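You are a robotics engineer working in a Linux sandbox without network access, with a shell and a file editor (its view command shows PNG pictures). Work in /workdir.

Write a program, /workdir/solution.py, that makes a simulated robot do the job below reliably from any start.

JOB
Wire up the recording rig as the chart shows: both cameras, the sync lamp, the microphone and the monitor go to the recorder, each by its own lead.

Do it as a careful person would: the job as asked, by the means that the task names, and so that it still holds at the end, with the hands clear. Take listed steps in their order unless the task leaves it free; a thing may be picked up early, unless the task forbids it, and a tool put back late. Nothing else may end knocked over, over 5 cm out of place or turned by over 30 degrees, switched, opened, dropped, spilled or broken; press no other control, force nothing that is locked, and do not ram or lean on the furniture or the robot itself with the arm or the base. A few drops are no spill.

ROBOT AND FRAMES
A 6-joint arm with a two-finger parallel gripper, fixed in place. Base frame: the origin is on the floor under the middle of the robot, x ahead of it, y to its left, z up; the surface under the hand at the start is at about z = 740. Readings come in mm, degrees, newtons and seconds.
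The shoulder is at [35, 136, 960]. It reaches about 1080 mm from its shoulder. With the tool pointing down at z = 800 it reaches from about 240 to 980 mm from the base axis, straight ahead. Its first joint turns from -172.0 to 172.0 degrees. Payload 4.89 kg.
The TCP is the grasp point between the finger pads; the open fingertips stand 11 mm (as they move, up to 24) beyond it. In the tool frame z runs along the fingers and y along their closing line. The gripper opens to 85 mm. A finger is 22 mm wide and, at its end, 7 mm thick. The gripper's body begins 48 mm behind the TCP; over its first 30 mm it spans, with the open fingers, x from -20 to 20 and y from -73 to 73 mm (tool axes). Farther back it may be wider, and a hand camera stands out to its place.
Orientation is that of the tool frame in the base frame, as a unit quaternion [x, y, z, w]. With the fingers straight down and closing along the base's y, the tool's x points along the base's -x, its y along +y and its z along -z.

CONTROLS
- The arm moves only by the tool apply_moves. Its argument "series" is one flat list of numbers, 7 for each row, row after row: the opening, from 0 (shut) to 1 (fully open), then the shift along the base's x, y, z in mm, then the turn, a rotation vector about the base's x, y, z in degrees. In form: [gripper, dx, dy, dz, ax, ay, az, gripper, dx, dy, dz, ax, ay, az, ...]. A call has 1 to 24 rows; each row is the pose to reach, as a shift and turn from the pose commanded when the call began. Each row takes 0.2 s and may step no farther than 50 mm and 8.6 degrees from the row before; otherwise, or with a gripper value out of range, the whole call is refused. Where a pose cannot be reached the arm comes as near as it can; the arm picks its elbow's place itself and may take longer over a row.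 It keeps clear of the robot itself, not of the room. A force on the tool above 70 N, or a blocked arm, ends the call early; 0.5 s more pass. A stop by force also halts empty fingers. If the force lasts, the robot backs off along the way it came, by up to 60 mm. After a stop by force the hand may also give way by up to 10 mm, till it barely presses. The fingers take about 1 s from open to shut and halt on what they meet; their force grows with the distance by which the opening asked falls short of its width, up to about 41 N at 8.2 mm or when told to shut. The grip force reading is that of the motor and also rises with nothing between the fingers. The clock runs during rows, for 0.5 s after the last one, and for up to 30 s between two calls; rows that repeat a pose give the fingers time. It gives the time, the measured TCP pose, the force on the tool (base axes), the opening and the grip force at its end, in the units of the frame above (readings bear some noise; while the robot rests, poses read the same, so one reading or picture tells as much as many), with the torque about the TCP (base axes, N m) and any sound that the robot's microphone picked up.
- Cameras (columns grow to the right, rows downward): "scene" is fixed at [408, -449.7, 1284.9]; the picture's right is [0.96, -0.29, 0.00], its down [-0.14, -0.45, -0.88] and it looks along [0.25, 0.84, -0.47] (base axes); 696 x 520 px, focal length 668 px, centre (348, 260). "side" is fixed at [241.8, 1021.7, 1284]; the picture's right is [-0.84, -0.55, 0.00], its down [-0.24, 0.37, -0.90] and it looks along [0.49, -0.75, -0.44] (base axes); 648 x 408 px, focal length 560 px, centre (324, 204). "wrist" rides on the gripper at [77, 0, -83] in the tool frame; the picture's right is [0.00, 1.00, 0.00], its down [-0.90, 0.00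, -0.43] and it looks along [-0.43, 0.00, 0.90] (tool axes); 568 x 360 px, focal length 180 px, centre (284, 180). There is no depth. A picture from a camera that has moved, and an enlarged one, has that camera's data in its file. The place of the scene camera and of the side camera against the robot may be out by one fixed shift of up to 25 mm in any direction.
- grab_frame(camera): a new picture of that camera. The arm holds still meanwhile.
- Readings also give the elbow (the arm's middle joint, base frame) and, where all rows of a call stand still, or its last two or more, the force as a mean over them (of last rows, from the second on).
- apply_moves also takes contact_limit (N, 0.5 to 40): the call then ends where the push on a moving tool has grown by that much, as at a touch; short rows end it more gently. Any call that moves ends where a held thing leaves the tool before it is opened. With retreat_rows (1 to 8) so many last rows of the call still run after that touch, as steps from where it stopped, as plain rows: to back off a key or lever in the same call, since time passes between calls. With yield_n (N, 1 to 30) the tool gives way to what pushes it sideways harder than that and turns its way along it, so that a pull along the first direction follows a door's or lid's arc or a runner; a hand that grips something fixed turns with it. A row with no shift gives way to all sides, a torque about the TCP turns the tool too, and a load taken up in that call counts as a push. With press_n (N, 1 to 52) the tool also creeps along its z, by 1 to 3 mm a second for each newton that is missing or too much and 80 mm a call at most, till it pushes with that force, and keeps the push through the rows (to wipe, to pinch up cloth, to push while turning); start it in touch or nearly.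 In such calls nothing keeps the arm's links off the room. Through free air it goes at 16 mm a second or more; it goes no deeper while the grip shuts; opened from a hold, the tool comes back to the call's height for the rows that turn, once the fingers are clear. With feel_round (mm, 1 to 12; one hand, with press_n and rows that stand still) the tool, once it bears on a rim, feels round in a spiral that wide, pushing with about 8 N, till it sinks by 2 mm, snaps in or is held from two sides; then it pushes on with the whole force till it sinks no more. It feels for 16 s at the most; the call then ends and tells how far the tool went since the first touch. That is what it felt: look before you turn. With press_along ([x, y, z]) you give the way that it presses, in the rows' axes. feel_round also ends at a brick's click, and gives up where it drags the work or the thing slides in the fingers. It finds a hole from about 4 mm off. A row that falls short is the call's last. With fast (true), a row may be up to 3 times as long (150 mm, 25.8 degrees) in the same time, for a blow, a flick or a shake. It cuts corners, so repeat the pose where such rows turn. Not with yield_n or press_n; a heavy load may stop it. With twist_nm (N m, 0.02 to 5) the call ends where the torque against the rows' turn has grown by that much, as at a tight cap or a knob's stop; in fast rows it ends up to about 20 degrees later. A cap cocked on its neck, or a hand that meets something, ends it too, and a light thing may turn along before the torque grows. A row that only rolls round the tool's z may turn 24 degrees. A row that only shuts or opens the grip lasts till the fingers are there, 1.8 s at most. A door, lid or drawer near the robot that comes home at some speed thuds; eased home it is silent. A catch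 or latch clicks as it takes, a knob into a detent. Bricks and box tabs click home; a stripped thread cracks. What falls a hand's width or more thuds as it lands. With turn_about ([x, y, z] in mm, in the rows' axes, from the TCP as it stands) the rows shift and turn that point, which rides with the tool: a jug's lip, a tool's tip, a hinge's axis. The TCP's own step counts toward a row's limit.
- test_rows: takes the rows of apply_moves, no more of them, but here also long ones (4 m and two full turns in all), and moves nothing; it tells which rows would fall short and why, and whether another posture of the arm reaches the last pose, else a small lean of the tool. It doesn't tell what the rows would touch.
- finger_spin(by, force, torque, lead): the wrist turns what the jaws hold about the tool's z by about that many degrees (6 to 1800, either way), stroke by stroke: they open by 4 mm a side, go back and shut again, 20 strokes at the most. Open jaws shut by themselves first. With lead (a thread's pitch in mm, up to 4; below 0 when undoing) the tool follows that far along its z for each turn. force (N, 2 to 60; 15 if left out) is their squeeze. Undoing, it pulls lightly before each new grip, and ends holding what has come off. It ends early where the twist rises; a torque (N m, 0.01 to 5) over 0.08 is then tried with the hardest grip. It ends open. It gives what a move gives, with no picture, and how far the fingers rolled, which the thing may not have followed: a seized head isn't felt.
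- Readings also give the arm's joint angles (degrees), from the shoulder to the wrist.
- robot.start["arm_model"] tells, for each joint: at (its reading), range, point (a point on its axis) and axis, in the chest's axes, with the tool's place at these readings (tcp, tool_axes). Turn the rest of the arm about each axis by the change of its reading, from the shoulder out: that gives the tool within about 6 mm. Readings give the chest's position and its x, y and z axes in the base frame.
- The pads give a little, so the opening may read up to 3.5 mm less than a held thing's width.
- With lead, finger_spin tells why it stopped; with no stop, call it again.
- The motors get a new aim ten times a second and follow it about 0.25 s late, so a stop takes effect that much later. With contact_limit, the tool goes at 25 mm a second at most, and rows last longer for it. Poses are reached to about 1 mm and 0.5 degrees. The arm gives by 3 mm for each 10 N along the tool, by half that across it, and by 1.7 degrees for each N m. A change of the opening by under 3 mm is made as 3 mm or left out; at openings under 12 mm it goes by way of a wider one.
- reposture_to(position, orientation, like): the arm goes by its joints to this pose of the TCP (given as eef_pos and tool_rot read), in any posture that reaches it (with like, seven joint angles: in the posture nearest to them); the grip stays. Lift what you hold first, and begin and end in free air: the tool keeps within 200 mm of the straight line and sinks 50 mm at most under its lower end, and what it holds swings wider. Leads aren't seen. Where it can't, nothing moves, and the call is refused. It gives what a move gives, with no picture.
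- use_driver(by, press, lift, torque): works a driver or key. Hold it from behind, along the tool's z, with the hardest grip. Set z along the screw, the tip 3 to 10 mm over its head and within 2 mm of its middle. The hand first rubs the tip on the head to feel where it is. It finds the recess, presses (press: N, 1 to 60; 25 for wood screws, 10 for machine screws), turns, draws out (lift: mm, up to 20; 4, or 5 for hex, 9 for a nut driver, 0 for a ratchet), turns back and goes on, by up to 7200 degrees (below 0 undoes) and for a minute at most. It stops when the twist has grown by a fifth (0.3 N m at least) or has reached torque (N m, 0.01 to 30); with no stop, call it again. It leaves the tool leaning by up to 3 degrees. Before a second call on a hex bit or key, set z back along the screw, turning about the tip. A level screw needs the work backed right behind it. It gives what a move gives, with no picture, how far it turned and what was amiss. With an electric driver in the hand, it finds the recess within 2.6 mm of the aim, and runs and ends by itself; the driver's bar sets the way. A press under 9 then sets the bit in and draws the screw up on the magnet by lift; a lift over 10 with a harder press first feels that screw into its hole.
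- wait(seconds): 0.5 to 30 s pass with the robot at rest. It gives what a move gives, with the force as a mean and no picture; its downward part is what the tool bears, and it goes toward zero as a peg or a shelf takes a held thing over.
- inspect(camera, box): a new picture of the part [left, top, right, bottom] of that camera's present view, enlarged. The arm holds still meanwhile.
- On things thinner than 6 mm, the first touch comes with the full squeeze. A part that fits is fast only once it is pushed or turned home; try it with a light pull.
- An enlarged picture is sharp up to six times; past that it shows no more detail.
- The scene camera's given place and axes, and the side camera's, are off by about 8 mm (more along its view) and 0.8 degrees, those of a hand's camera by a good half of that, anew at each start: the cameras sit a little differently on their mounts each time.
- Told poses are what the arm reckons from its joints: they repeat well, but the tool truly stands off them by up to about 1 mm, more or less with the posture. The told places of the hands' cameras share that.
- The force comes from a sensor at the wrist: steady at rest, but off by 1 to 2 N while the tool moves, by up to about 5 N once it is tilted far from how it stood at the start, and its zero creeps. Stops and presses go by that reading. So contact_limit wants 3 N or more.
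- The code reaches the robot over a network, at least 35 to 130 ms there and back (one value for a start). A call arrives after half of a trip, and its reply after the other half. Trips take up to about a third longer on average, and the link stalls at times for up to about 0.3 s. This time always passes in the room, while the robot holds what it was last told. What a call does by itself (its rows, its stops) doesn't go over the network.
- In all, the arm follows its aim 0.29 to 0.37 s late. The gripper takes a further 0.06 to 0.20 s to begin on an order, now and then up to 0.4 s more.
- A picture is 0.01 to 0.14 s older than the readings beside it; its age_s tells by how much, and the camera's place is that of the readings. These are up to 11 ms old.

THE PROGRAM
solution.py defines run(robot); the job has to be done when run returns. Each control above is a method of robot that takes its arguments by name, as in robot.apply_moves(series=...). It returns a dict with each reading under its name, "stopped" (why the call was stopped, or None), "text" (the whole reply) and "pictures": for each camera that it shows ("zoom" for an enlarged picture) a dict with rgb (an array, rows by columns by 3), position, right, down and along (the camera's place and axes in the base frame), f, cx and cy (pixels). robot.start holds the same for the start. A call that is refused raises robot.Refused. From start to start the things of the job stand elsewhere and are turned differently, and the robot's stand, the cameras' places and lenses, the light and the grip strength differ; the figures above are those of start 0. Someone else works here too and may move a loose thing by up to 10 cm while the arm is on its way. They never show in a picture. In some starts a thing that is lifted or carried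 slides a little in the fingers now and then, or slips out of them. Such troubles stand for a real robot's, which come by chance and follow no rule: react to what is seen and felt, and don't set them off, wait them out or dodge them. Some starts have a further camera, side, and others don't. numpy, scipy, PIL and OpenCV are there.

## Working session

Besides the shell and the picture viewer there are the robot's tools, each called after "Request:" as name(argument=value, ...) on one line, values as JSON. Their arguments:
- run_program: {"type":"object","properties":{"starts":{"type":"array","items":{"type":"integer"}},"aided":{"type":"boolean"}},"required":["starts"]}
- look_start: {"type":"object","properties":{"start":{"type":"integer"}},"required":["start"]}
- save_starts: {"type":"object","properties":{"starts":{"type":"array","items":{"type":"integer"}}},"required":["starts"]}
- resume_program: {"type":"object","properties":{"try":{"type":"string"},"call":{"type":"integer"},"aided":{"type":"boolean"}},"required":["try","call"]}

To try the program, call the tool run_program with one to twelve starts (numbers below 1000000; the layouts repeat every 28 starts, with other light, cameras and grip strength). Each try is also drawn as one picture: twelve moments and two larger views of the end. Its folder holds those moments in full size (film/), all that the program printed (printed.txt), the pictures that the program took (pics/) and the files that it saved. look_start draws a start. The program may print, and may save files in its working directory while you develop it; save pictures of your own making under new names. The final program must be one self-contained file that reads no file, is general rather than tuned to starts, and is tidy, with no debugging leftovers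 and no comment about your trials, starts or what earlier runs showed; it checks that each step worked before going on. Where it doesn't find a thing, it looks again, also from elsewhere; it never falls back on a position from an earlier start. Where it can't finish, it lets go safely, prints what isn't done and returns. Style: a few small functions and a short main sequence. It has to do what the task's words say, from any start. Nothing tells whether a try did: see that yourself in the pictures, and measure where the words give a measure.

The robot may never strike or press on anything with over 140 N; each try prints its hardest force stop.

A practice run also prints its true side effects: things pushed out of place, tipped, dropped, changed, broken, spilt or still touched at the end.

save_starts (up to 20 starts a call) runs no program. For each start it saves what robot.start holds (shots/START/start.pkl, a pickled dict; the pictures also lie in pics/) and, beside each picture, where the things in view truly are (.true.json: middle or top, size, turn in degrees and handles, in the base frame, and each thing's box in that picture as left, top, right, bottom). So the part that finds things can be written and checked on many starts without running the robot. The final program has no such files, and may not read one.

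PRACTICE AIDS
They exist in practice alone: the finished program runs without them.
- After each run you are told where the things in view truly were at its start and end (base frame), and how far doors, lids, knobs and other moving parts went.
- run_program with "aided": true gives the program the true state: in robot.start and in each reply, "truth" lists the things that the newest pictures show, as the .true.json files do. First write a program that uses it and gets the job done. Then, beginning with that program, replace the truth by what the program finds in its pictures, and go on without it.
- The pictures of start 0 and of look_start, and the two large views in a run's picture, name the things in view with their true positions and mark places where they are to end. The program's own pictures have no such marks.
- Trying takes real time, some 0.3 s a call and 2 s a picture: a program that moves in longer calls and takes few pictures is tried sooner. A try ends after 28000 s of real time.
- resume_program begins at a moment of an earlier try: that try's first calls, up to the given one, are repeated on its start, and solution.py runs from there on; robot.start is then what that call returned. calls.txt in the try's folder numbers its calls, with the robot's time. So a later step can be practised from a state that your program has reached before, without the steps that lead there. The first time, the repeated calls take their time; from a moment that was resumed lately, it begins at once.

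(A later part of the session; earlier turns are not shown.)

```bash
cd /workdir; cat src/1_head.py src/2_hand.py src/3_rig.py
```

```text
"""Wires up the recording rig: finds the sockets, then plugs in the five leads one after another."""
from collections import Counter, namedtuple
from contextlib import suppress

import cv2
import numpy as np
from scipy.optimize import least_squares
from scipy.spatial.transform import Rotation as Rot

# The chart: each lead's colour, its kind of plug, its device and its socket on the recorder.
Lead = namedtuple('Lead', 'colour kind device socket')
CHART = [Lead('blue', 'usb', 'white camera', 'CAM 1'), Lead('orange', 'barrel', 'sync lamp', 'SYNC'),
         Lead('red', 'jack', 'microphone', 'MIC'), Lead('yellow', 'usb', 'black camera', 'CAM 2'),
         Lead('white', 'hdmi', 'monitor', 'SCREEN')]

# The hardware, in mm. A plug's frame lies at its shoulder, with x along its nose and z up.
Kind = namedtuple('Kind', 'width thick nose hole')
KINDS = {'usb': Kind(16, 13, 13, (13.6, 9.6)), 'usb on its side': Kind(13, 16, 13, ()),
         'hdmi': Kind(20, 13, 9, (15.6, 6.1)), 'hdmi on its side': Kind(13, 20, 9, ()),
         'barrel': Kind(13, 13, 10, (7.1,)), 'jack': Kind(13, 13, 14, (5.1,))}
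BODY, THICK, RELIEF, PLATE, SOCKET_HEIGHT = 28.0, 13.0, 10.0, (27.2, 21.2), 42.0
HANG = 552.0  # how far a lead reaches down from the hand that holds one of its plugs
RECORDER = {'CAM 1': (115, 'usb'), 'SYNC': (69, 'barrel'), 'MIC': (23, 'jack'), 'PHONES': (-23, 'jack'),
            'SCREEN': (-69, 'hdmi'), 'CAM 2': (-115, 'usb')}
DEVICES = {'white camera': (385, 'usb'), 'sync lamp': (290, 'barrel'), 'microphone': (200, 'jack'),
           'monitor': (-245, 'hdmi'), 'black camera': (-385, 'usb')}
SOCKETS = {**RECORDER, **DEVICES}
# What stands on the table, as blocks: middle and half width along the row, front, back, height.
BLOCKS = [(0, 420, 0, -120, 72), (385, 35, 0, -80, 150), (290, 35, 0, -80, 125), (200, 25, 0, -80, 200),
          (-245, 90, -35, -120, 230), (-385, 35, 0, -80, 150), (0, 270, -140, -370, 340)]
# The hand and wrist, as boxes in the tool frame: middle and half size.
HAND_BOXES = [((0, 0, 5), (10, 21, 18)), ((0, 0, -32), (18, 48, 14)), ((0, 0, -65), (16, 66, 13)),
              ((-8, 0, -95), (47, 38, 20)), ((82, 0, -93), (13, 13, 13)), ((0, 0, -160), (42, 42, 45)),
              ((0, 0, -250), (65, 65, 50))]
CAMERA, CAMERA_LOOK = np.array([77.0, 0.0, -83.0]), np.array([-0.43, 0.0, 0.903])
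TABLE, FINGERTIP = 740.0, 24.3
UP = np.array([0.0, 0.0, 1.0])
SHOULDER = np.array([60.0, 0.0, 960.0])
# Beyond the right end of the row, leads wait in lanes while they are in the way: their front and back ends.
ROW_END = -425
LANES = [(-500, -510), (-455, -543), (-540, -478), (-500, -543), (-445, -510), (-455, -478)]
# Ways to lay a lead out to its first socket, tried in turn: the hand's twist, and how far right the free end lands.
LAYS = [(0, 290), (90, 250), (45, 200), (0, 320)]
# Shares of a move, row by row, that leave a hanging lead at rest: it swings once in seven rows.
SWINGLESS = np.cumsum(np.convolve(np.ones(7), np.ones(14))) / 98
# Grasps of a plug, the most usual first: the tool's lean, and how far behind the plug's shoulder the fingers begin.
GRASPS = [(30, 6), (35, 6), (26, 6), (40, 6), (44, 6), (48, 6), (48, 11), (20, 6), (12, 6), (4, 6)]
TURNS = 16

# Colours as (log r/g, log b/g), once the table's green is balanced.
TABLE_GREEN = np.array([115.0, 155.0, 125.0])
HUES = {'table': (-0.30, -0.215), 'white': (0.0, -0.05), 'blue': (-0.45, 0.55), 'orange': (0.58, -0.8),
        'red': (1.0, -0.14), 'yellow': (0.05, -0.84)}

Pose = namedtuple('Pose', 'place turn')
# The leads put aside, in that order; places where a grasp failed; how often each lead was taken on, and laid out.
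Record = namedtuple('Record', 'parked tried turns lays')


class Failed(Exception):
    """A step did not work."""


def level(heading):
    return np.array([np.cos(np.radians(heading)), np.sin(np.radians(heading)), 0.0])


def facing(heading, roll=0.0, pitch=0.0):
    return Rot.from_euler('ZYX', [heading, pitch, roll], degrees=True)


def heading_of(vector):
    return np.degrees(np.arctan2(vector[1], vector[0]))


def attitude(heading, lean, roll=0.0):
    """The tool pointing down, with its fingertips leaning forward along the heading."""
    return Rot.from_euler('ZXY', [heading, roll, 180 - lean], degrees=True)


def join(a, b):
    return Pose(a.place + a.turn.apply(b.place), a.turn * b.turn)


def inverse(a):
    return Pose(-a.turn.inv().apply(a.place), a.turn.inv())


def grid(middle, right, up, width, height, step):
    a = np.arange(-round(width / 2 / step), round(width / 2 / step) + 1) * step
    b = np.arange(-round(height / 2 / step), round(height / 2 / step) + 1) * step
    return middle + a[None, :, None] * right - b[:, None, None] * up


class View:
    """A picture of the wrist camera; mount corrects the camera's told place and axes."""

    def __init__(self, picture, mount):
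        self.rgb = np.asarray(picture['rgb'])
        self.f, self.centre = picture['f'], np.array([picture['cx'], picture['cy']])
        axes = np.column_stack([picture['right'], picture['down'], picture['along']])
        self.told = Pose(np.array(picture['position'], float), Rot.from_matrix(axes))
        self.correct(mount)

    def correct(self, mount):
        self.place, turn = join(self.told, Pose(mount[:3], Rot.from_rotvec(mount[3:6], degrees=True)))
        self.axes = turn.as_matrix()
        return self

    def pixel(self, points):
        d = (np.asarray(points) - self.place) @ self.axes
        return self.centre + self.f * d[..., :2] / np.maximum(d[..., 2:], 1e-3)

    def ray(self, pixel):
        return self.axes @ np.append((pixel - self.centre) / self.f, 1)

    def sample(self, image, points):
        return read_pixels(image, self.pixel(points))


def read_pixels(image, pixels):
    uv = np.clip(pixels - 0.5, -1e4, 1e4).astype(np.float32)
    return cv2.remap(image, uv[..., 0], uv[..., 1], cv2.INTER_LINEAR)


def wrist(pose):
    """The arm at this pose: the middle of its wrist, the direction of the link before that, and its first joint."""
    fingers = pose.turn.apply(UP)
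    middle = pose.place - 242 * fingers
    swing = heading_of(middle - SHOULDER) - np.degrees(np.arcsin(134 / max(np.hypot(*(middle - SHOULDER)[:2]), 134)))
    link = np.cross(fingers, level(swing + 90))
    return middle, link / np.linalg.norm(link), swing


def stretch(pose):
    """How many mm of reach the arm has left at this pose."""
    middle, link, swing = wrist(pose)
    return 817 - np.linalg.norm(middle - 100 * link - 134 * level(swing + 90) - SHOULDER)


def reachable(pose, spare=5.0):
    x, y, _ = wrist(pose)[1] @ pose.turn.as_matrix()
    return spare < stretch(pose) < 640 and abs(heading_of([-x, y])) < 170


def within_reach(place, turn):
    """This pose, drawn towards the robot, or pushed ahead to keep the arm off its body, by as much as need be."""
    shifts = [-pull * level(heading_of(place)) for pull in range(0, 400, 10)]
    if wrist(Pose(place, turn))[2] < -75:
        shifts = [push * level(0) for push in range(0, 100, 5)]
    poses = [Pose(place + shift, turn) for shift in shifts]
    return next((pose for pose in poses if stretch(pose) > 20 and wrist(pose)[2] >= -75), poses[-1])


def angles(pose):
    """Heading, lean and roll of the tool, the heading within the wrist's range."""
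    heading, roll, pitch = pose.turn.as_euler('ZXY', degrees=True)
    swing = wrist(pose)[2]
    return np.array([(heading - swing + 180) % 360 - 180 + swing, 180 - pitch % 360, roll])


def way(start, goal, shares):
    """Poses at these shares of the way."""
    shift, spin = goal.place - start.place, angles(goal) - angles(start)
    return [Pose(start.place + share * shift, attitude(*angles(start) + share * spin)) for share in shares]


class Hand:
    def __init__(self, robot):
        self.robot, self.reply = robot, robot.start
        self.opening, self.mount = 85.0, np.zeros(6)
        self.first_pose, self.first_view = self.pose, View(robot.start['pictures']['wrist'], self.mount)

    @property
    def pose(self):
        return Pose(np.array(self.reply['eef_pos'], float), Rot.from_quat(self.reply['tool_rot']))

    @property
    def force(self):
        return np.array(self.reply.get('mean force') or self.reply['force'], float)

    def send(self, rows, **options):
        series = [float(v) for row in rows for v in (self.opening / 85, *row)]
        self.reply = self.robot.apply_moves(series=series, **options)
        return not self.reply['stopped'] and 'out of reach' not in self.reply['text']

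    def move(self, place, turn=None, step=45.0, gently=False, **options):
        """Goes to a pose, gently so as not to swing a hanging lead; False where something stopped the hand."""
        shares = [0]
        while shares[-1] < 0.999:
            start = self.pose
            goal = Pose(np.array(place, float), start.turn if turn is None else turn)
            n = int(max(np.linalg.norm(goal.place - start.place) / step, np.linalg.norm(angles(goal) - angles(start)) / 7)) + 1
            shares = SWINGLESS * min(14 / n, 1) if gently else np.arange(1, min(n, 22) + 1) / n
            rows = [(*pose.place - start.place, *(pose.turn * start.turn.inv()).as_rotvec(degrees=True))
                    for pose in way(start, goal, shares)]
            if not self.send(rows + 2 * rows[-1:], **options):
                return False
        return True

    def go(self, *goal, **options):
        if not self.move(*goal, **options):
            log('  STOP', ps(Pose(goal[0], goal[-1] if len(goal) > 1 else self.pose.turn)), self.reply['text'].replace('\n', ' | ')[:700])
            raise Failed('the hand was stopped on its way')

    def settle(self, pose):
        for _ in range(4):
            self.go(*pose, step=15)
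            if np.linalg.norm(self.pose.place - pose.place) < 0.3:
                break

    def nudge(self, shift, step=1.0):
        n = min(int(np.linalg.norm(shift) / step) + 1, 22)
        return self.send([(*shift * min(k, n) / n, 0, 0, 0) for k in range(1, n + 3)])

    def grip(self, opening):
        self.opening = opening
        self.send([(0,) * 6] * 3)
        return self.reply['grip_width']

    def look(self, target, zoom):
        """An enlarged picture of the target."""
        back = join(self.first_pose, inverse(self.pose))
        size = np.array(self.first_view.rgb.shape[1::-1])
        half = size / zoom / 2
        middle = np.clip(self.first_view.pixel(back.place + back.turn.apply(target)), half + 0.01, size - half - 0.01)
        box = [float(v) for v in (*(middle - half), *(middle + half))]
        return View(self.robot.inspect(camera='wrist', box=box)['pictures']['zoom'], self.mount)


def aimed_at(target, turn, distance):
    """The pose from which the camera has the target in the middle of its picture."""
    return Pose(target - turn.apply(CAMERA + distance * CAMERA_LOOK), turn)


def hand_points(pose):
    """Points that fill the hand and the wrist."""
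    cube = np.stack(np.meshgrid(*[np.linspace(-1, 1, 7)] * 3), -1).reshape(-1, 3)
    boxes = np.vstack([centre + cube * half for centre, half in HAND_BOXES])
    middle, link, _ = wrist(pose)
    housing = middle - 100 * link + 55 * cube / np.maximum(np.linalg.norm(cube, axis=1, keepdims=True), 1)
    return np.vstack([pose.place + pose.turn.apply(boxes), housing])


class Rig:
    """The row of devices. Its frame runs out from their faces, to the left along them, and up from the table."""

    def __init__(self, middle, heading):
        self.heading, self.origin = heading, np.append(middle[:2], TABLE)
        self.axes = np.array([level(heading + 180), level(heading + 90), UP])
        self.sockets = {name: self.point(0, left, SOCKET_HEIGHT) for name, (left, _) in SOCKETS.items()}
        self.filled = set()

    def point(self, out, left, height):
        return self.origin + np.array([out, left, height]) @ self.axes

    def local(self, points):
        return (points - self.origin) @ self.axes.T

    def open_ends(self, lead):
        return [name for name in (lead.device, lead.socket) if name not in self.filled]

    def room_for(self, pose, margin=2.5):
        """Whether the hand, at this pose, is clear of the devices, the chart and the plugs that are in."""
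        out, left, height = self.local(hand_points(pose)).T
        plugs = [(SOCKETS[name][0], 10, 55, 0, 50) for name in self.filled]
        return not any(np.any((abs(left - middle) < half + margin) & (back < out) & (out < front + margin)
                              & (height < top + margin)) for middle, half, front, back, top in BLOCKS + plugs)


def travel(hand, rig, place, turn):
    """Takes the empty hand to a pose, over everything on the table."""
    for height in TABLE + np.arange(220, 480, 50):
        start, goal = (within_reach(np.append(pose.place[:2], max(pose.place[2], height)), pose.turn)
                       for pose in (hand.pose, Pose(place, turn)))
        if all(rig.room_for(pose, 20) for pose in way(start, goal, np.linspace(0.1, 0.9, 12))):
            break
    if hand.pose.place[2] < height - 5:
        hand.move(*start)
    if not hand.move(*goal):
        log('  REPOSTURE', ps(goal), hand.reply['text'].replace('\n', ' | ')[:700])
        hand.reply = hand.robot.reposture_to(position=goal.place.tolist(), orientation=turn.as_quat().tolist(),
                                             like=hand.robot.start['joint angles'])
    if np.linalg.norm(goal.place - place) > 1:
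        hand.go(place, turn)


def plate_picture(kind, width, height, step):
    a, _, b = np.abs(grid(np.zeros(3), level(0), UP, width, height, step)).transpose(2, 0, 1)
    hole = KINDS[kind].hole
    outside = np.hypot(a, b) - hole[0] / 2 if len(hole) == 1 else np.maximum(a - hole[0] / 2, b - hole[1] / 2)
    inside = np.minimum(PLATE[0] / 2 - a, PLATE[1] / 2 - b)
    return np.clip(np.minimum(outside, inside) / step + 0.5, 0, 1).astype(np.float32)


def match_recorder(view):
    """The best match of the recorder's six socket plates: its score, their middle and the rig's heading."""
    grey = cv2.GaussianBlur(np.log(view.rgb.mean(2).astype(np.float32) + 20), (0, 0), 0.8)
    model = np.hstack([plate_picture(kind, 44, 32, 2) for _, kind in RECORDER.values()])
    best = (-1, None, None)
    for heading in np.arange(-12, 12.1, 1.5):
        right = level(heading - 90)
        for distance in np.arange(120, 640, 4):
            middle = np.append(view.place[:2], TABLE + SOCKET_HEIGHT) + distance * level(heading)
            strip = view.sample(grey, grid(middle, right, UP, 900, 32, 2))
            fit = cv2.matchTemplate(strip, model, cv2.TM_CCOEFF_NORMED)[0]
            if fit.max() > best[0]:
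                best = (fit.max(), middle + right * (2 * fit.argmax() + model.shape[1] - 451), heading)
    return best


def match_hole(view, guess, heading, kind, reach, step=0.2):
    """The pixel of a socket's hole, within reach of the guess, or None."""
    right = level(heading - 90)
    patch = view.sample(view.rgb.mean(2).astype(np.float32), grid(guess, right, UP, 25 + 2 * reach, 19 + 2 * reach, step))
    fit = cv2.matchTemplate(patch, plate_picture(kind, 25, 19, step), cv2.TM_CCOEFF_NORMED)
    i, j = np.unravel_index(fit.argmax(), fit.shape)
    if fit[i, j] < 0.7 or not (0 < i < fit.shape[0] - 1 and 0 < j < fit.shape[1] - 1):
        return None
    return view.pixel(guess + step * ((j - (fit.shape[1] - 1) / 2) * right - (i - (fit.shape[0] - 1) / 2) * UP))


def calibrate(hand, middle, heading):
    """Fits the camera's mount and the recorder's pose to views of its sockets from all sides."""
    views = []
    for swing, lean, roll, distance in [(0, 20, 0, 330), (-30, 20, 0, 220), (0, 20, 20, 220), (0, 5, 0, 220),
                                        (0, 20, -20, 220), (30, 20, 0, 220), (0, 40, 0, 220)]:
        hand.go(*aimed_at(middle, attitude(heading + swing, lean, roll), distance))
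        views.append(hand.look(middle, 2))

    def socket(x, name):
        return x[6:9] + level(x[9] + 90) * RECORDER[name][0]

    def misfit(x):
        return np.append([view.correct(x).pixel(socket(x, name)) - pixel for view, name, pixel in seen], x[:3] / 30)

    x = np.r_[np.zeros(6), middle, heading]
    for reach in (9, 2, 2):
        seen = [(view, name, match_hole(view.correct(x), socket(x, name), x[9], kind, reach))
                for view in views for name, (_, kind) in RECORDER.items()]
        seen = [hole for hole in seen if hole[2] is not None]
        if len(seen) < 12:
            raise Failed("the recorder's sockets are not seen clearly")
        x = least_squares(misfit, x, loss='soft_l1').x
    hand.mount = x[:6]
    return Rig(x[6:9], x[9])


def find_rig(hand):
    for station in [(450, 330, 1020), (400, 480, 1020), (400, 180, 1020), (500, 330, 1060)]:
        try:
            hand.go(station, attitude(0, 25))
            score, middle, heading = match_recorder(hand.look(np.add(station, (270, 0, -240)), 2))
            if score > 0.5:
                return calibrate(hand, middle, heading)
        except Failed:
            continue
    raise Failed('the recorder was not found')


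def measure_socket(hand, rig, name):
    """Looks at a socket from two sides and puts it where the lines of sight cross."""
    guess, sights = rig.sockets[name], []
    inward = -np.sign(SOCKETS[name][0])
    for lean, aside, distance in [(30, 0, 190), (30, 70, 190), (40, 35, 230), (20, 110, 230), (30, 160, 260)]:
        place, turn = aimed_at(guess + aside * inward * rig.axes[1], attitude(rig.heading, lean), distance)
        if reachable(Pose(place, turn)) and hand.move(place, turn):
            view = hand.look(guess, 6)
            pixel = match_hole(view, guess, rig.heading, SOCKETS[name][1], 7)
            if pixel is not None:
                sights.append((view.place, view.ray(pixel)))
        if len(sights) == 2:
            across = [np.eye(3) - np.outer(ray, ray) / (ray @ ray) for _, ray in sights]
            return np.linalg.solve(sum(across), sum(a @ place for a, (place, _) in zip(across, sights)))
    raise Failed(f'the socket {name} was not found')
```

```bash
cd /workdir; cat src/4_see.py
```

```text
def colours(view):
    """Each pixel's hue, and its red, green and blue against the table's green."""
    rgb = cv2.GaussianBlur(view.rgb.astype(np.float32), (0, 0), 0.7) + 2
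    r, g, b = rgb.transpose(2, 0, 1)
    green = (g > 1.12 * r) & (g > 1.03 * b) & (g > 70)
    rgb *= TABLE_GREEN / (np.median(rgb[green], axis=0) if green.sum() > 2000 else TABLE_GREEN)
    hue = np.log(rgb[..., ::2] / rgb[..., 1:2])
    return hue / np.maximum(np.linalg.norm(hue, axis=2, keepdims=True), 1), rgb / TABLE_GREEN[1]


def masks(view):
    """For the table and for each lead's colour, the pixels that show it."""
    hue, rgb = colours(view)
    nearest = np.argmin([np.linalg.norm(hue - h, axis=2) for h in HUES.values()], axis=0)
    found = {name: ((nearest == k) & (rgb.min(2) > 0.8 if name == 'white' else rgb.max(2) > 0.25)).astype(np.float32)
             for k, name in enumerate(HUES)}
    found['yellow'] *= 1 - cv2.dilate(found['orange'], np.ones((3, 3)))  # orange fades into green by way of yellow
    return found


def overhead(rig, camera, lean):
    """A pose within reach that has the camera at this place, or as near it as may be."""
    turn = attitude(rig.heading, lean)
    return within_reach(camera - turn.apply(CAMERA), turn)


def inset(mask):
    """Each cell's distance from the edge of the mask."""
    return cv2.distanceTransform(np.pad(mask[1:-1, 1:-1], 1).astype(np.uint8), cv2.DIST_L2, 3)


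class Survey:
    """A map of the table in front of the rig, a cell to the mm."""

    def __init__(self, hand, rig):
        self.rig, self.cells = rig, grid(rig.point(30, 0, 5), rig.axes[1], -rig.axes[0], 1240, 740, 1)
        self.outs, self.lefts, _ = rig.local(self.cells).transpose(2, 0, 1)
        maps, front = {name: np.zeros(self.outs.shape, bool) for name in HUES}, self.outs > 5
        stations = [(-160, -500, ~front & (self.lefts < ROW_END)), (160, -370, front & (self.lefts < -190)),
                    (160, -20, front & (abs(self.lefts + 20) <= 170)), (160, 310, front & (self.lefts > 150))]
        hand.opening = 85
        for out, left, part in stations[::-1 if rig.local(hand.pose.place)[1] > -100 else 1]:
            travel(hand, rig, *overhead(rig, rig.point(max(out + 30, 0), left, 400), -5))
            view = hand.look(rig.point(out, left, 0), 1.8)
            for name, mask in masks(view).items():
                maps[name] |= part & (view.sample(mask, self.cells) > 0.5)
        green = cv2.morphologyEx(maps['table'].astype(np.uint8), cv2.MORPH_OPEN, np.ones((15, 15)))
        self.top = cv2.fillConvexPoly(np.zeros_like(green), cv2.convexHull(cv2.findNonZero(green)), 1) > 0
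        self.maps = {name: mask & self.top for name, mask in maps.items()}

    def shape(self, lead):
        return cv2.morphologyEx(self.maps[lead.colour].astype(np.uint8), cv2.MORPH_OPEN, np.ones((2, 2)))

    def hidden(self, lower, upper):
        """How many square mm of one lead fill gaps in another."""
        lines = (cv2.line(np.zeros((21, 21), np.uint8), (10 - x, 10 - y), (10 + x, 10 + y), 1)
                 for x, y, _ in (np.round(10 * level(heading)).astype(int).tolist() for heading in range(0, 180, 15)))
        own = self.shape(lower)
        return int(np.sum(np.max([cv2.morphologyEx(own, cv2.MORPH_CLOSE, line) for line in lines], 0) & self.shape(upper)))

    def covers(self, upper, lower):
        return self.hidden(lower, upper) > 1.3 * self.hidden(upper, lower) + 5

    def in_way(self, other, lead):
        """Whether the other lead lies where this one's loop will come to lie."""
        right, left = sorted(SOCKETS[name][0] for name in (lead.device, lead.socket))
        return self.shape(other)[(right - 25 < self.lefts) & (self.lefts < left + 25)].sum() > 200

    def distances(self, place):
        return np.linalg.norm(self.cells[..., :2] - place[:2], axis=2)

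    def from_anchor(self, lead):
        """Each cell's distance from the end of the lead that is plugged in, if one is."""
        ends = [self.distances(self.rig.sockets[name]) for name in (lead.device, lead.socket) if name in self.rig.filled]
        return ends[0] if ends else np.full(self.top.shape, 300.0)

    def plugs(self, lead):
        """Where plugs of this lead seem to lie, the clearest first."""
        mask = (self.maps[lead.colour] & (self.from_anchor(lead) > 50)).astype(np.float32)
        offsets = self.cells[:71, :71] - self.cells[35, 35]
        half, nose = KINDS[lead.kind].width / 2, KINDS[lead.kind].nose
        scores = []
        for heading in range(0, 360, 8):
            x, y = offsets @ level(heading), abs(offsets @ level(heading + 90))
            body, tail = (abs(x) < 13) & (y < half - 1), (abs(x + 22) < 7) & (y < 2)
            around = ((abs(x) < 14) & (abs(y - half - 5) < 2) | (abs(x + 22) < 4) & (abs(y - 8) < 2.5)
                      | (abs(x - 19 - nose) < 3) & (y < 6))
            kernel = body / body.sum() + 0.3 * tail / tail.sum() - around / around.sum()
            scores.append(cv2.filter2D(mask, -1, kernel.astype(np.float32), borderType=cv2.BORDER_CONSTANT))
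        best, headings, found = np.max(scores, 0), 8 * np.argmax(scores, 0), []
        while best.max() > 0.7 and len(found) < 3:
            i, j = np.unravel_index(best.argmax(), best.shape)
            place = self.cells[i, j] + BODY / 2 * level(headings[i, j])
            found.append(Pose(np.append(place[:2], TABLE + KINDS[lead.kind].thick / 2), facing(headings[i, j])))
            for back in (0, 15, 30):
                best[self.distances(self.cells[i, j] - back * level(headings[i, j])) < 16] = 0
        return found

    def clearance(self, lead):
        """Each cell's distance from the other leads."""
        return inset(np.max([self.shape(other) for other in CHART if other != lead], 0) == 0)

    def free_spot(self, lead, near):
        """A place on the table, within the lead's reach, with room for the fingers round a plug."""
        clear = cv2.erode(self.clearance(lead), np.ones((1, 71)), anchor=(25, 0))
        score = (np.minimum(clear, 45) - 0.15 * self.distances(near) - np.maximum(150 - self.outs, 0)
                 - np.maximum(110 - inset(self.top), 0) - np.maximum(self.from_anchor(lead) - 350, 0))
        return self.cells.reshape(-1, 3)[score.argmax()] * [1, 1, 0] + TABLE * UP

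    def lane(self, lead):
        """The first lane with room for both plugs, or else the best, at its back end above all; and if that has room."""
        clear = np.minimum(self.clearance(lead), 22)
        room = {lane: [clear[(abs(self.outs - out) < 25) & (abs(self.lefts - left) < 1)].min()
                       for out, left in [(-265, lane[1]), (240, lane[0])]] for lane in LANES}
        lane = max(LANES, key=room.get)
        return lane, room[lane][0] > KINDS[lead.kind].width / 2 + 10

    def handles(self, lead, cost):
        """Places where the lead's cord lies free for the fingers, with its heading there, by rising cost."""
        own = self.maps[lead.colour]
        offsets = self.cells[:45, :45] - self.cells[22, 22]
        own_near, table_near = np.pad(own, 22), np.pad(self.maps['table'], 22)
        spots = np.argwhere(own)[::5]
        for i, j in sorted(spots, key=lambda spot: cost[tuple(spot)]):
            cord = offsets[own_near[i:i + 45, j:j + 45] & (np.linalg.norm(offsets, axis=2) < 12)]
            if len(cord) > 50:
                middle, heading = cord.mean(0), heading_of(np.linalg.eigh(np.cov(cord.T))[1][:, -1])
                x, y = abs((offsets - middle) @ level(heading)), abs((offsets - middle) @ level(heading + 90))
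                if table_near[i:i + 45, j:j + 45][(x < 12) & (y > 4.5) & (y < 16)].mean() > 0.97:
                    yield self.cells[i, j] + middle, heading


def plug_parts(kind):
    """Points whose hulls are the plug's body and its strain relief."""
    ring = np.array([level(a)[[2, 0, 1]] for a in range(0, 360, 10)])
    back = -level(0)
    relief = np.vstack([BODY * back + 4 * ring, (BODY + RELIEF) * back + 2.6 * ring])
    if len(KINDS[kind].hole) == 1:
        return np.vstack([THICK / 2 * ring, (BODY - 1.2) * back + THICK / 2 * ring, BODY * back + 5.3 * ring]), relief
    signs = np.stack(np.meshgrid(*[(-1, 1)] * 3), -1).reshape(-1, 1, 3)
    rounding = np.array([(1, 0, 0), (0, 1, 0), (0, 0, 1), (.7, .7, 0), (.7, 0, .7), (0, .7, .7), (.58, .58, .58)])
    corners = signs * (np.array([BODY, *KINDS[kind][:2]]) / 2 - 1.5 + 1.5 * rounding)
    return corners.reshape(-1, 3) + BODY / 2 * back, relief


def outline(view, part, pose):
    """Points on the silhouette of a part, in the plug's frame, and their outward normals in the picture."""
    pixels = view.pixel(pose.place + pose.turn.apply(part))
    hull = cv2.convexHull(pixels.astype(np.float32), returnPoints=False).ravel()
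    hull = np.append(hull, hull[0])
    sides = np.diff(pixels[hull], axis=0)
    lengths = np.linalg.norm(sides, axis=1)
    at = np.interp(np.arange(0, lengths.sum(), 4), np.append(0, lengths.cumsum()), np.arange(len(hull)))
    k, share = at.astype(int), at[:, None] % 1
    return part[hull[k]] * (1 - share) + part[hull[k + 1]] * share, sides[k] @ [[0, -1], [1, 0]] / lengths[k, None]


def likeness(view, colour):
    """How much each pixel looks like a lead of this colour; for white, its brightness counts too."""
    hue, rgb = colours(view)
    own, bright = np.linalg.norm(hue - HUES[colour], axis=2), rgb.max(2)
    other = np.min([np.linalg.norm(hue - h, axis=2) for name, h in HUES.items() if name != colour], axis=0)
    like = np.clip((other / (other + own) - 0.25) / 0.45, 0, 1)
    if colour == 'white':
        return (0.7 * like * np.clip((bright - 0.3) / 0.35, 0, 1) + np.log(1 + 2 * bright)).astype(np.float32)
    return (like * np.clip((bright - 0.08) / 0.15, 0, 1)).astype(np.float32)


def edges(view, image, lead, pose, reach):
    """Seeks the plug's edge across its expected outline: model points, normals, pixels found, and their strength."""
    points, normals = map(np.vstack, zip(*[outline(view, part, pose) for part in plug_parts(lead.kind)]))
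    if lead.colour == 'white':
        beside_nose = (points[:, 0] < -2) | (abs(points[:, 1]) > 7.5)
        points, normals = points[beside_nose], normals[beside_nose]
    scale = view.f / np.linalg.norm(pose.place - view.place)
    steps = np.arange(-round(reach * scale) - 5, round(reach * scale) + 6)
    pixels = view.pixel(pose.place + pose.turn.apply(points))
    profile = read_pixels(image, pixels[:, None] + steps[:, None] * normals[:, None])
    fall = cv2.filter2D(profile, -1, np.array([[.1, .2, .3, .4, 0, -.4, -.3, -.2, -.1]]))[:, 4:-4]
    nearest = (fall * np.exp(-0.5 * (steps[4:-4] / steps[-5]) ** 2)).argmax(1)
    return points, normals, pixels + steps[4:-4][nearest, None] * normals, np.clip(fall.max(1) / 0.4, 0, 1) ** 2


def fit_plug(views, lead, guess, doubt):
    """Fits the plug's outline to the views. doubt: by how many mm and degrees the guess may be off, in its own axes.

    Gives the pose, and the share of the outline that was found in the worst view."""
    images = [likeness(view, lead.colour) for view in views]

    def moved(x):
        x = x * doubt
        return join(guess, Pose(x[:3], Rot.from_rotvec(x[3:], degrees=True)))

    def gaps(x):
        place, turn = moved(x)
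        return [np.sum((view.pixel(place + turn.apply(points)) - pixels) * normals, 1) * strength
                for view, (points, normals, pixels, strength) in zip(views, found)]

    x = np.zeros(6)
    for reach in (6, 5, 3, 2, 1, 1):
        found = [edges(view, image, lead, moved(x), reach) for view, image in zip(views, images)]
        x = least_squares(lambda x: np.concatenate([*gaps(x), 8 * x]), x, loss='soft_l1', f_scale=reach).x
    return moved(x), min(np.mean((f[3] > 0.4) & (abs(gap) < 2.5)) for f, gap in zip(found, gaps(x)))
```

```bash
cd /workdir; cat src/5_do.py; cat final.py; cat mk.sh
```

```text
def along(pose, distance):
    return pose.place + pose.turn.apply([distance, 0, 0])


def flat(pose):
    return Pose(pose.place, facing(heading_of(pose.turn.apply(level(0)))))


def grasp_of(lean, back):
    """The tool in the frame of a plug: the fingers this far behind its shoulder, their tips just above its underside."""
    s, c = np.sin(np.radians(lean)), np.cos(np.radians(lean))
    return Pose(np.array([-8 * c - 21.3 * s - back, 0, 21.3 * c + 8 * s + 4 - THICK / 2]), attitude(0, lean))


def seated(rig, name, skew=0.0):
    """The pose of a plug that is home in this socket, turned by skew about the tip of its nose."""
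    turn = facing(rig.heading + skew)
    return Pose(rig.sockets[name] + 11 * level(rig.heading) - turn.apply([11, 0, 0]), turn)


def least_skew(rig, name, grasp):
    """By how many degrees a plug has to be held askew for the arm to reach this socket."""
    return next((skew for skew in range(11) if reachable(join(seated(rig, name, skew), grasp), 5 - skew / 2)), 11)


def best_grasps(rig, name):
    """The grasps that have room at this socket and as straight a way in as any."""
    grasps = [g for g in (grasp_of(*grasp) for grasp in GRASPS) if rig.room_for(join(seated(rig, name), g))]
    grasps.sort(key=lambda g: -min(stretch(join(seated(rig, name), g)), 20))
    return [g for g in grasps if least_skew(rig, name, g) <= least_skew(rig, name, grasps[0])]


def choose_grasp(rig, plug, name=None):
    """A grasp with reach and room at the plug that, if a socket is named, suits that too."""
    grasps = best_grasps(rig, name) if name else [grasp_of(*grasp) for grasp in GRASPS]
    return next((g for g in grasps if reachable(join(plug, g)) and rig.room_for(join(plug, g))), None)


def covered(view, lead, plug):
    """Whether another lead lies across this plug. An orange plug shows some yellow by itself."""
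    top = grid(along(plug, -15) + 5 * UP, plug.turn.apply(level(0)), plug.turn.apply(level(90)), 24, 7, 1)
    own = ('table', lead.colour, 'yellow' if lead.colour == 'orange' else None)
    return any(view.sample(mask, top).mean() > 0.1 for name, mask in masks(view).items() if name not in own)


def look_at_plug(hand, rig, lead, guess):
    """Measures a plug from above. Gives the view and the plug's pose, which is None where none lies flat and free."""
    middle = along(guess, -BODY / 2)
    travel(hand, rig, *overhead(rig, middle + 310 * UP + 85 * rig.axes[0], 0))
    view = hand.look(middle, 6)
    ways = [guess, Pose(along(guess, -BODY), guess.turn * facing(180))]
    plug, share = max((fit_plug([view], lead, pose, [20, 20, 0, 0, 0, 40]) for pose in ways), key=lambda fit: fit[1])
    log('  look', round(share, 2), rs(rig, plug), 'COVERED' * covered(view, lead, plug))
    return view, plug if share > 0.6 and not covered(view, lead, plug) else None


def straddle(hand, tool):
    """Lowers the open fingers round a plug. Where they come to rest beside their tips, they sweep the neighbour aside."""
    hand.settle(Pose(tool.place + 18 * UP, tool.turn))
    hand.move(*tool, contact_limit=5)
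    if 3.5 < hand.pose.place[2] - tool.place[2] < 9:
        log('  spread', round(hand.pose.place[2] - tool.place[2], 1))
        hand.nudge(1.0 * UP)
        for opening in (hand.opening + 24, hand.opening):
            hand.grip(opening)
        hand.move(*tool, contact_limit=5)
    log('  short', round(hand.pose.place[2] - tool.place[2], 1))
    if hand.pose.place[2] - tool.place[2] > 3.5:
        raise Failed('something lies under the fingers')


def pick_up(hand, rig, lead, above, plug, grasp):
    """Closes the fingers on a plug that lies on the table. Gives its pose in the tool's frame."""
    width = KINDS[lead.kind].width
    hand.opening = width + 9
    tool = join(plug, grasp)
    travel(hand, rig, tool.place + 35 * UP, tool.turn)
    near = hand.look(along(plug, -BODY / 2), 5)
    plug, _ = fit_plug([above, near], lead, plug, [10, 10, 2, 6, 3, 20])
    plug, share = fit_plug([near], lead, plug, [1, 3, 0, 0, 0, 1])
    log('  refit', round(share, 2), rs(rig, plug))
    if share < 0.4 or plug.turn.apply(UP)[2] < 0.8:
        raise Failed('the plug does not lie where and as it seemed to')
    straddle(hand, join(flat(plug), grasp))
    gripped = hand.grip(0)
    log('  grip', gripped)
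    if abs(gripped - width) > 1.2:
        raise Failed('the fingers did not close on the plug alone')
    return Pose(join(inverse(hand.pose), plug).place * [1, 0, 1], grasp.turn.inv())


def drape(hand, rig, spot, heading, drop=HANG, twist=0):
    """Lifts the held lead until its end, so far down, hangs free, and trails it from the spot along the heading.

    The end leaves the table and meets it again slowly, so that it does not swing."""
    here, ahead = hand.pose.place, level(rig.heading + heading)
    raised = attitude(rig.heading + heading - twist, max(angles(hand.pose)[1], 20) + 20)
    top = within_reach(rig.point(170, rig.local(here)[1], drop + 60), raised).place
    hand.go(here + 15 * UP, contact_limit=6)
    hand.go(*within_reach(here + 100 * UP + 20 * rig.axes[0], hand.pose.turn), contact_limit=8)
    hand.go(top - 135 * UP, raised, contact_limit=12)
    hand.go(top - 50 * UP, step=2.5, contact_limit=8)
    peek(hand, rig, 'hang')
    touch = spot + 46 * level(rig.heading + heading - twist) + drop * UP
    for place in (top, touch + 60 * UP, touch + 12 * UP):
        hand.go(*within_reach(place, raised), gently=True)
    peek(hand, rig, 'hang')
    for forward, up, step in [(0, -8, 1), (50, -20, 8), (150, -110, 20)]:
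        hand.go(*within_reach(touch + forward * ahead + up * UP, raised), step=step)
    log('  draped at', rig.local(spot), twist)


def lay_down(hand, spot):
    """Lets go of whatever the fingers hold, on the table at this spot if its cord reaches that far."""
    here, turn = hand.pose
    if hand.opening == 0 and hand.reply['grip_width'] > 1 and here[2] > TABLE + 40:
        hand.move(*within_reach(np.append(spot[:2], TABLE + 70), turn), **guarded(hand))
        hand.move(hand.pose.place - (hand_points(hand.pose)[:, 2].min() - TABLE - 3) * UP, contact_limit=4)
    hand.grip(min(hand.reply['grip_width'] + 10, 85))
    hand.move(*within_reach(hand.pose.place + 50 * UP, hand.pose.turn))


def guarded(hand):
    """Low down, the hand goes slowly and stops at a touch or a tug."""
    return {} if hand.pose.place[2] > TABLE + 250 else {'contact_limit': 6}


def see_held(hand, lead, held):
    """Measures how the plug sits in the fingers now; None where it sits too badly to be used."""
    if abs(hand.reply['grip_width'] - KINDS[lead.kind].width) > 1.5:
        raise Failed('the plug is not in the fingers')
    guess = join(hand.pose, held)
    plug, share = fit_plug([hand.look(along(guess, -BODY / 2), 4.5)], lead, guess, [1.5, 1, 1.5, 1, 6, 1])
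    log('  held', round(share, 2), ps(join(inverse(guess), plug)))
    return join(inverse(hand.pose), plug) if share > 0.3 else None


def push(hand, ahead, home, entered, limit):
    """Pushes on in short steps, giving way to the sides: lightly, and up to the limit once within entered of home.

    Then eases off, and tells whether the plug snapped in, and how far from home it stands."""
    hand.nudge(0 * ahead)
    zero, aside = hand.force, np.zeros(3)
    trace = []  # dev
    for _ in range(30):
        moved = hand.nudge(1.5 * ahead + np.clip(aside / 8, -0.6, 0.6))
        gap, force = (home - hand.pose.place) @ ahead, (zero - hand.force) @ ahead
        snapped, aside = 'snap' in hand.reply['text'], hand.force - zero + force * ahead
        if force > 2: trace.append('%.1f:%.0f(%.0f)%s' % (gap, force, np.linalg.norm(aside), 'S' * snapped))  # dev
        if snapped or not moved or gap < -5 or force > (limit if gap < entered else 11):
            break
    log('  push', ' '.join(trace), '' if moved else 'SHORT')
    hand.nudge(-force / 2.8 * ahead + np.clip(aside / 8, -1, 1))
    return snapped, gap


def feel(hand, ahead, home):
    """Feels round for the hole with the plug's nose. Tells the same as push."""
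    zero = hand.force
    hand.send([(0,) * 6] * 3, press_n=17, press_along=ahead.tolist(), feel_round=4)
    snapped, gap = 'snap' in hand.reply['text'], (home - hand.pose.place) @ ahead
    log('  feel', snapped, round(gap, 1), hand.force - zero, hand.reply['text'][:400].replace('\n', ' | '))
    hand.nudge((hand.force - zero) @ ahead / 2.8 * ahead)
    return snapped, gap


def let_go(hand, rig, lead):
    hand.grip(KINDS[lead.kind].width + 10)
    hand.go(hand.pose.place + 25 * UP + 15 * rig.axes[0])


def push_home(hand, rig, lead, name, gap):
    """Presses in a plug that stands off by gap, from behind its body; rolled round it, where the arm is short."""
    (place, turn), out = grasp_of(40, BODY + 2), rig.axes[0]
    for roll in range(0, 32, 4):
        frame = Pose(rig.sockets[name], facing(rig.heading, roll))
        tool = join(frame, Pose(place - 8 * UP, turn))
        if reachable(tool, 12):
            break
    hand.opening = 26
    travel(hand, rig, tool.place + (gap + 2) * out + 35 * frame.turn.apply(UP), tool.turn)
    hand.go(tool.place + (gap + 2) * out, contact_limit=5)
    hand.grip(0)
    log('  behind', roll, hand.reply['grip_width'])
    push(hand, -out, tool.place - 4 * out, np.inf, 24)
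    let_go(hand, rig, lead)


def unplug(hand, rig, lead):
    """Draws out, by its body, the plug of a lead that is in at one end. Gives its pose in the tool's frame."""
    name, = {lead.device, lead.socket} & rig.filled
    rig.filled.remove(name)
    grasp = best_grasps(rig, name)[0]
    tool = join(seated(rig, name, least_skew(rig, name, grasp)), grasp)
    hand.opening = KINDS[lead.kind].width + 12
    travel(hand, rig, tool.place + 35 * UP, tool.turn)
    hand.go(*tool, contact_limit=5)
    hand.grip(0)
    hand.nudge(30 * rig.axes[0], 1.5)
    log('  unplugged', name, hand.reply['grip_width'], 'pop' in hand.reply['text'])
    return see_held(hand, lead, inverse(grasp)) or inverse(grasp)


def plug_in(hand, rig, lead, held, name):
    """Brings the held plug to its socket and pushes it in. Tells whether it went in; if not, it is still held."""
    ahead, nose = -rig.axes[0], KINDS[lead.kind].nose
    skew, entered = least_skew(rig, name, inverse(held)), (nose + 3) / 2
    tool = join(seated(rig, name, skew), inverse(held))
    hand.go(*within_reach(tool.place - 110 * ahead + 60 * UP, tool.turn), **guarded(hand))
    hand.go(*within_reach(tool.place - 45 * ahead + 30 * UP, tool.turn), contact_limit=6)
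    for _ in range(3):
        hand.go(tool.place - (nose + 20) * ahead, tool.turn, contact_limit=8)
        if not (held := see_held(hand, lead, held)):
            break
        tool = join(seated(rig, name, skew), inverse(held))
        hand.settle(Pose(tool.place - (nose + 3) * ahead, tool.turn))
        snapped, gap = push(hand, ahead, tool.place, entered, 23 if skew < 3 else 16)
        if not snapped and gap > entered:
            snapped, gap = feel(hand, ahead, tool.place)
        if snapped or gap < entered:
            let_go(hand, rig, lead)
            rig.filled.add(name)
            if not snapped:
                check(hand, rig, lead, name)
            return True
        hand.nudge(-15 * ahead, 3)
    log('  MISSED', name)
    return False


def see_gap(hand, rig, lead, name):
    """By how many mm the plug in this socket stands off from home; None where there is none."""
    home, hand.opening = seated(rig, name), 85
    for out, aside in [(90, 0), (170, -60), (60, 60)]:
        travel(hand, rig, *overhead(rig, home.place + [out, aside, 290] @ rig.axes, 0))
        view = hand.look(along(home, -BODY / 2), 5.5)
        fits = [fit_plug([view], lead, Pose(along(home, -gap), home.turn), [20, 1.5, 0, 0, 0, 3]) for gap in (0, 7)]
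        plug, share = max(fits, key=lambda fit: fit[1])
        off = join(inverse(home), plug).place
        log('  seen', name, round(share, 2), off)
        if share > 0.4 and abs(off[1]) < 4:
            return -off[0]
    return None


def check(hand, rig, lead, name):
    """Checks by sight that the plug is home, and presses it in if it stands off. Tells whether it is home."""
    gap = see_gap(hand, rig, lead, name)
    if gap is not None and gap > 2.5:
        with suppress(Failed):
            push_home(hand, rig, lead, name, gap)
        gap = see_gap(hand, rig, lead, name)
    (rig.filled.discard if gap is None else rig.filled.add)(name)
    return gap is not None and gap <= 2.5


def untried(place, tried):
    return all(np.linalg.norm(place - other) > 10 for other in tried)


def take_plug(hand, rig, survey, lead, name, tried):
    """Grips a loose plug of the lead, in a way that suits the socket if it can.

    Gives the plug's pose in the tool's frame and whether the grasp suits, or None and False."""
    guesses = [guess for guess in survey.plugs(lead) if untried(guess.place, tried)]
    for socket in [name, None][:len(rig.open_ends(lead))]:
        for guess in (guess for guess in guesses if choose_grasp(rig, guess, socket)):
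            above, plug = look_at_plug(hand, rig, lead, guess)
            grasp = plug and choose_grasp(rig, plug, socket)
            if grasp:
                tried.append(guess.place)
                held = pick_up(hand, rig, lead, above, plug, grasp)
                tried.pop()
                return held, socket is not None
    return None, False


def take_cord(hand, rig, survey, lead, tried):
    """Grips a loose lead by its cord, facing a plug from a little behind it. Gives how far the lead will hang down."""
    plugs = survey.plugs(lead)[:2] or [Pose(rig.point(200, 0, 0), facing(0))]
    for spot, heading in survey.handles(lead, np.min([survey.distances(along(plug, -70)) for plug in plugs], 0)):
        end = min((plug.place - spot for plug in plugs), key=np.linalg.norm)
        tool = Pose(np.append(spot[:2], TABLE + FINGERTIP), attitude(heading + 180 * (end @ level(heading) < 0), 0))
        if untried(spot, tried) and reachable(tool) and rig.room_for(tool):
            break
    else:
        raise Failed('neither a plug nor the cord is to be got at')
    log('  cord at', rig.local(spot), round(heading), round(np.linalg.norm(end)))
    tried.append(spot)
    hand.opening = 16
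    travel(hand, rig, tool.place + 20 * UP, tool.turn)
    hand.move(tool.place - 2 * UP, tool.turn, contact_limit=4)
    hand.nudge(0.5 * UP)
    if not 1 < hand.grip(0) < 9:
        raise Failed('the cord is not in the fingers')
    return HANG + 15 - min(np.linalg.norm(end), 120)


def turn_over(hand, rig, survey, lead, side):
    """Takes a plug that lies on its side, rolls it past its edge and lets it down. Tells whether it could."""
    edgeways = lead._replace(kind=f'{lead.kind} on its side')
    grasp = join(Pose(5 * UP, facing(0)), grasp_of(4, 4))
    for guess in survey.plugs(edgeways)[:2] if edgeways.kind in KINDS else []:
        above, plug = look_at_plug(hand, rig, edgeways, guess)
        if plug:
            break
    else:
        return False
    spot = survey.free_spot(lead, plug.place) + 9 * UP
    tools = [join(Pose(spot, facing(rig.heading + heading, roll)), grasp)
             for roll in (56 * side, -56 * side) for heading in (0, -20, -45, 30)]
    log('  tools', [(round(stretch(t)), round(wrist(t)[2]), reachable(t), rig.room_for(t, 15)) for t in tools])
    tool = next((tool for tool in tools if reachable(tool) and stretch(tool) < 570 and rig.room_for(tool, 15)), None)
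    if not (tool and reachable(join(plug, grasp)) and rig.room_for(join(plug, grasp))):
        return False
    log('  turn over', rig.local(spot), angles(tool))
    pick_up(hand, rig, edgeways, above, plug, grasp)
    hand.go(hand.pose.place + 50 * UP, contact_limit=6)
    hand.go(tool.place + 50 * UP, tool.turn, contact_limit=9)
    hand.go(tool.place + 20 * UP)
    hand.move(tool.place, contact_limit=3)
    log('  lowered', hand.pose.place - tool.place)
    hand.nudge(6 * UP)
    hand.grip(THICK + 12)
    hand.go(hand.pose.place - tool.turn.apply(UP) * [40, 40, 8], step=6)
    hand.go(hand.pose.place + 80 * UP, attitude(rig.heading, 10))
    return True


def choose(rig, survey, leads, parked):
    """The lead to take next, and whether a loose lead lies in its way, so that it has to be parked rather than wired.

    A lead that is in at one end comes first. Of the others, only one with none on top of it is lifted."""
    lying = [lead for lead in leads if lead not in parked]
    begun = [lead for lead in leads if len(rig.open_ends(lead)) == 1][:1]
    free = begun or [lead for lead in lying if not any(survey.covers(other, lead) for other in lying if other != lead)] or lying
    log('  free', [lead.colour for lead in free], {a.colour[0] + '/' + b.colour[0]: survey.hidden(b, a) for a in lying for b in lying if a != b and survey.hidden(b, a)})
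    for lead in begun or free[::-1] + [lead for lead in parked if lead in leads][-1:]:
        if not any(survey.in_way(other, lead) for other in lying if other != lead):
            return lead, False
    return min(free, key=lambda lead: ('red', 'blue', 'orange', 'white', 'yellow').index(lead.colour)), True


def put_aside(hand, rig, survey, lead, drop, blocked):
    """Lays the held lead, which hangs so far down, out straight: in a lane, or in front of the rig if it needs room."""
    (front, back), room = survey.lane(lead)
    length, lean = 525 - 1.3 * (HANG - drop), angles(hand.pose)[1]
    if blocked or room and drop == HANG:
        first, last, heading = rig.point(265, front, 0), rig.point(265 - length, back, 0), 10
        between = rig.point(-60, ROW_END - 20, 290)
    else:
        first, heading = survey.free_spot(lead, rig.point(150, -250, 0)), 90
        last = survey.free_spot(lead, first + length * rig.axes[1])
        between = 0.4 * first + 0.6 * last + 290 * UP
    log('  lanes', front, back, room, rig.local(first), rig.local(last))
    drape(hand, rig, first, heading + 5, drop)
    hand.go(*within_reach(between, attitude(rig.heading + heading - 2, lean)), step=30)
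    lay_down(hand, last)


def lead_in(hand, rig, survey, lead, held, record):
    """Lays the held lead out on the way to its first socket, and plugs it in there. Tells whether it went in."""
    name = max(lead.device, lead.socket, key=SOCKETS.get)
    twist, right = LAYS[record.lays[lead] % len(LAYS)]
    record.lays[lead] += 1
    drape(hand, rig, survey.free_spot(lead, rig.point(190, SOCKETS[name][0] - right, 0)), 90, twist=twist)
    return plug_in(hand, rig, lead, held, name)


def advance(hand, rig, survey, lead, blocked, record):
    """Plugs in one end of the lead, or else puts it aside, which also lays its plugs free.

    Where the second plug can't be taken, it is turned over, or the first is drawn out again and the lead laid anew."""
    ends, turn = rig.open_ends(lead), record.turns[lead]
    name = max(ends, key=SOCKETS.get)
    held, suits = take_plug(hand, rig, survey, lead, None if blocked and len(ends) == 2 else name, record.tried)
    if lead in record.parked:
        record.parked.remove(lead)
    if len(ends) == 1:
        if held:
            hand.go(hand.pose.place + 40 * UP + 10 * rig.axes[0], contact_limit=6)
            if not plug_in(hand, rig, lead, held, name):
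                raise Failed(f'the plug does not enter {name}')
        if held or turn % 5 and turn_over(hand, rig, survey, lead, (-1) ** turn):
            return
        held, suits = unplug(hand, rig, lead), not blocked
    if not (suits and lead_in(hand, rig, survey, lead, held, record)):
        drop = HANG if held else take_cord(hand, rig, survey, lead, record.tried)
        put_aside(hand, rig, survey, lead, drop, blocked)
        record.parked.append(lead)


def wire(hand, rig, record):
    """Works on until every lead is in at both ends, or has been tried often enough."""
    while leads := [lead for lead in CHART if rig.open_ends(lead) and record.turns[lead] < TURNS]:
        survey = Survey(hand, rig)
        lead, blocked = choose(rig, survey, leads, record.parked)
        record.turns[lead] += 1
        log(lead.colour, 'PARK' * blocked, rig.open_ends(lead), 't', hand.reply['t'], dump(survey))
        try:
            advance(hand, rig, survey, lead, blocked, record)
        except (Failed, hand.robot.Refused) as trouble:
            print(f'{lead.colour} lead: {trouble}')
            log('  FAILED', trouble, hand.reply['stopped'], rig.local(hand.pose.place))
            lay_down(hand, survey.free_spot(lead, hand.pose.place))
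            for name in (lead.device, lead.socket):
                check(hand, rig, lead, name)


def check_all(hand, rig):
    """Looks at every socket. Gives those that don't hold their plug."""
    ends = sorted(((lead, name) for lead in CHART for name in (lead.device, lead.socket)), key=lambda end: -SOCKETS[end[1]][0])
    return [name for lead, name in ends if not check(hand, rig, lead, name)]


def run(robot):
    robot = Timed(robot)  # dev
    hand, record = Hand(robot), Record([], [], Counter(), Counter())
    loose = [name for lead in CHART for name in (lead.device, lead.socket)]
    try:
        rig = find_rig(hand)
        for name in sorted(DEVICES, key=DEVICES.get):
            rig.sockets[name] = measure_socket(hand, rig, name)
        log('rig', rig.origin, round(rig.heading, 1), 'slack', round(stretch(join(seated(rig, 'white camera'), grasp_of(48, 6)))))
        for _ in range(3):
            wire(hand, rig, record)
            loose = check_all(hand, rig)
            if not loose:
                break
        travel(hand, rig, rig.point(300, -100, 330), attitude(0, 10))
    except (Failed, robot.Refused) as trouble:
        print(f'Stopped: {trouble}')
        lay_down(hand, hand.pose.place)
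    print(f'Not plugged in: {", ".join(loose)}' if loose else 'All ten plugs are home.')
    robot.report()  # dev
"""Builds the tidy program: the parts in src, without the lines that only serve development."""
import glob,re,ast,sys
parts=[]
for f in sorted(glob.glob('/workdir/src/[1-9]_*.py')):
    keep=[l for l in open(f) if not re.match(r'\s*(log|peek)\(',l) and not l.rstrip().endswith('# dev')]
    parts.append(''.join(keep).strip('\n')+'\n')
text='\n\n'.join(parts)
ast.parse(text)
assert not re.search(r'(?<![.\w])(log|peek|dump|rs|ps|Timed)\(',text)
open(sys.argv[1],'w').write(text)
print(len(text.splitlines()),'lines; longest',max(map(len,text.splitlines())))
cd /workdir; cat src/[1-9]_*.py > lib.py; cat lib.py src/dev_tools.py src/$1.py > solution.py; python3 -c "import solution"
```

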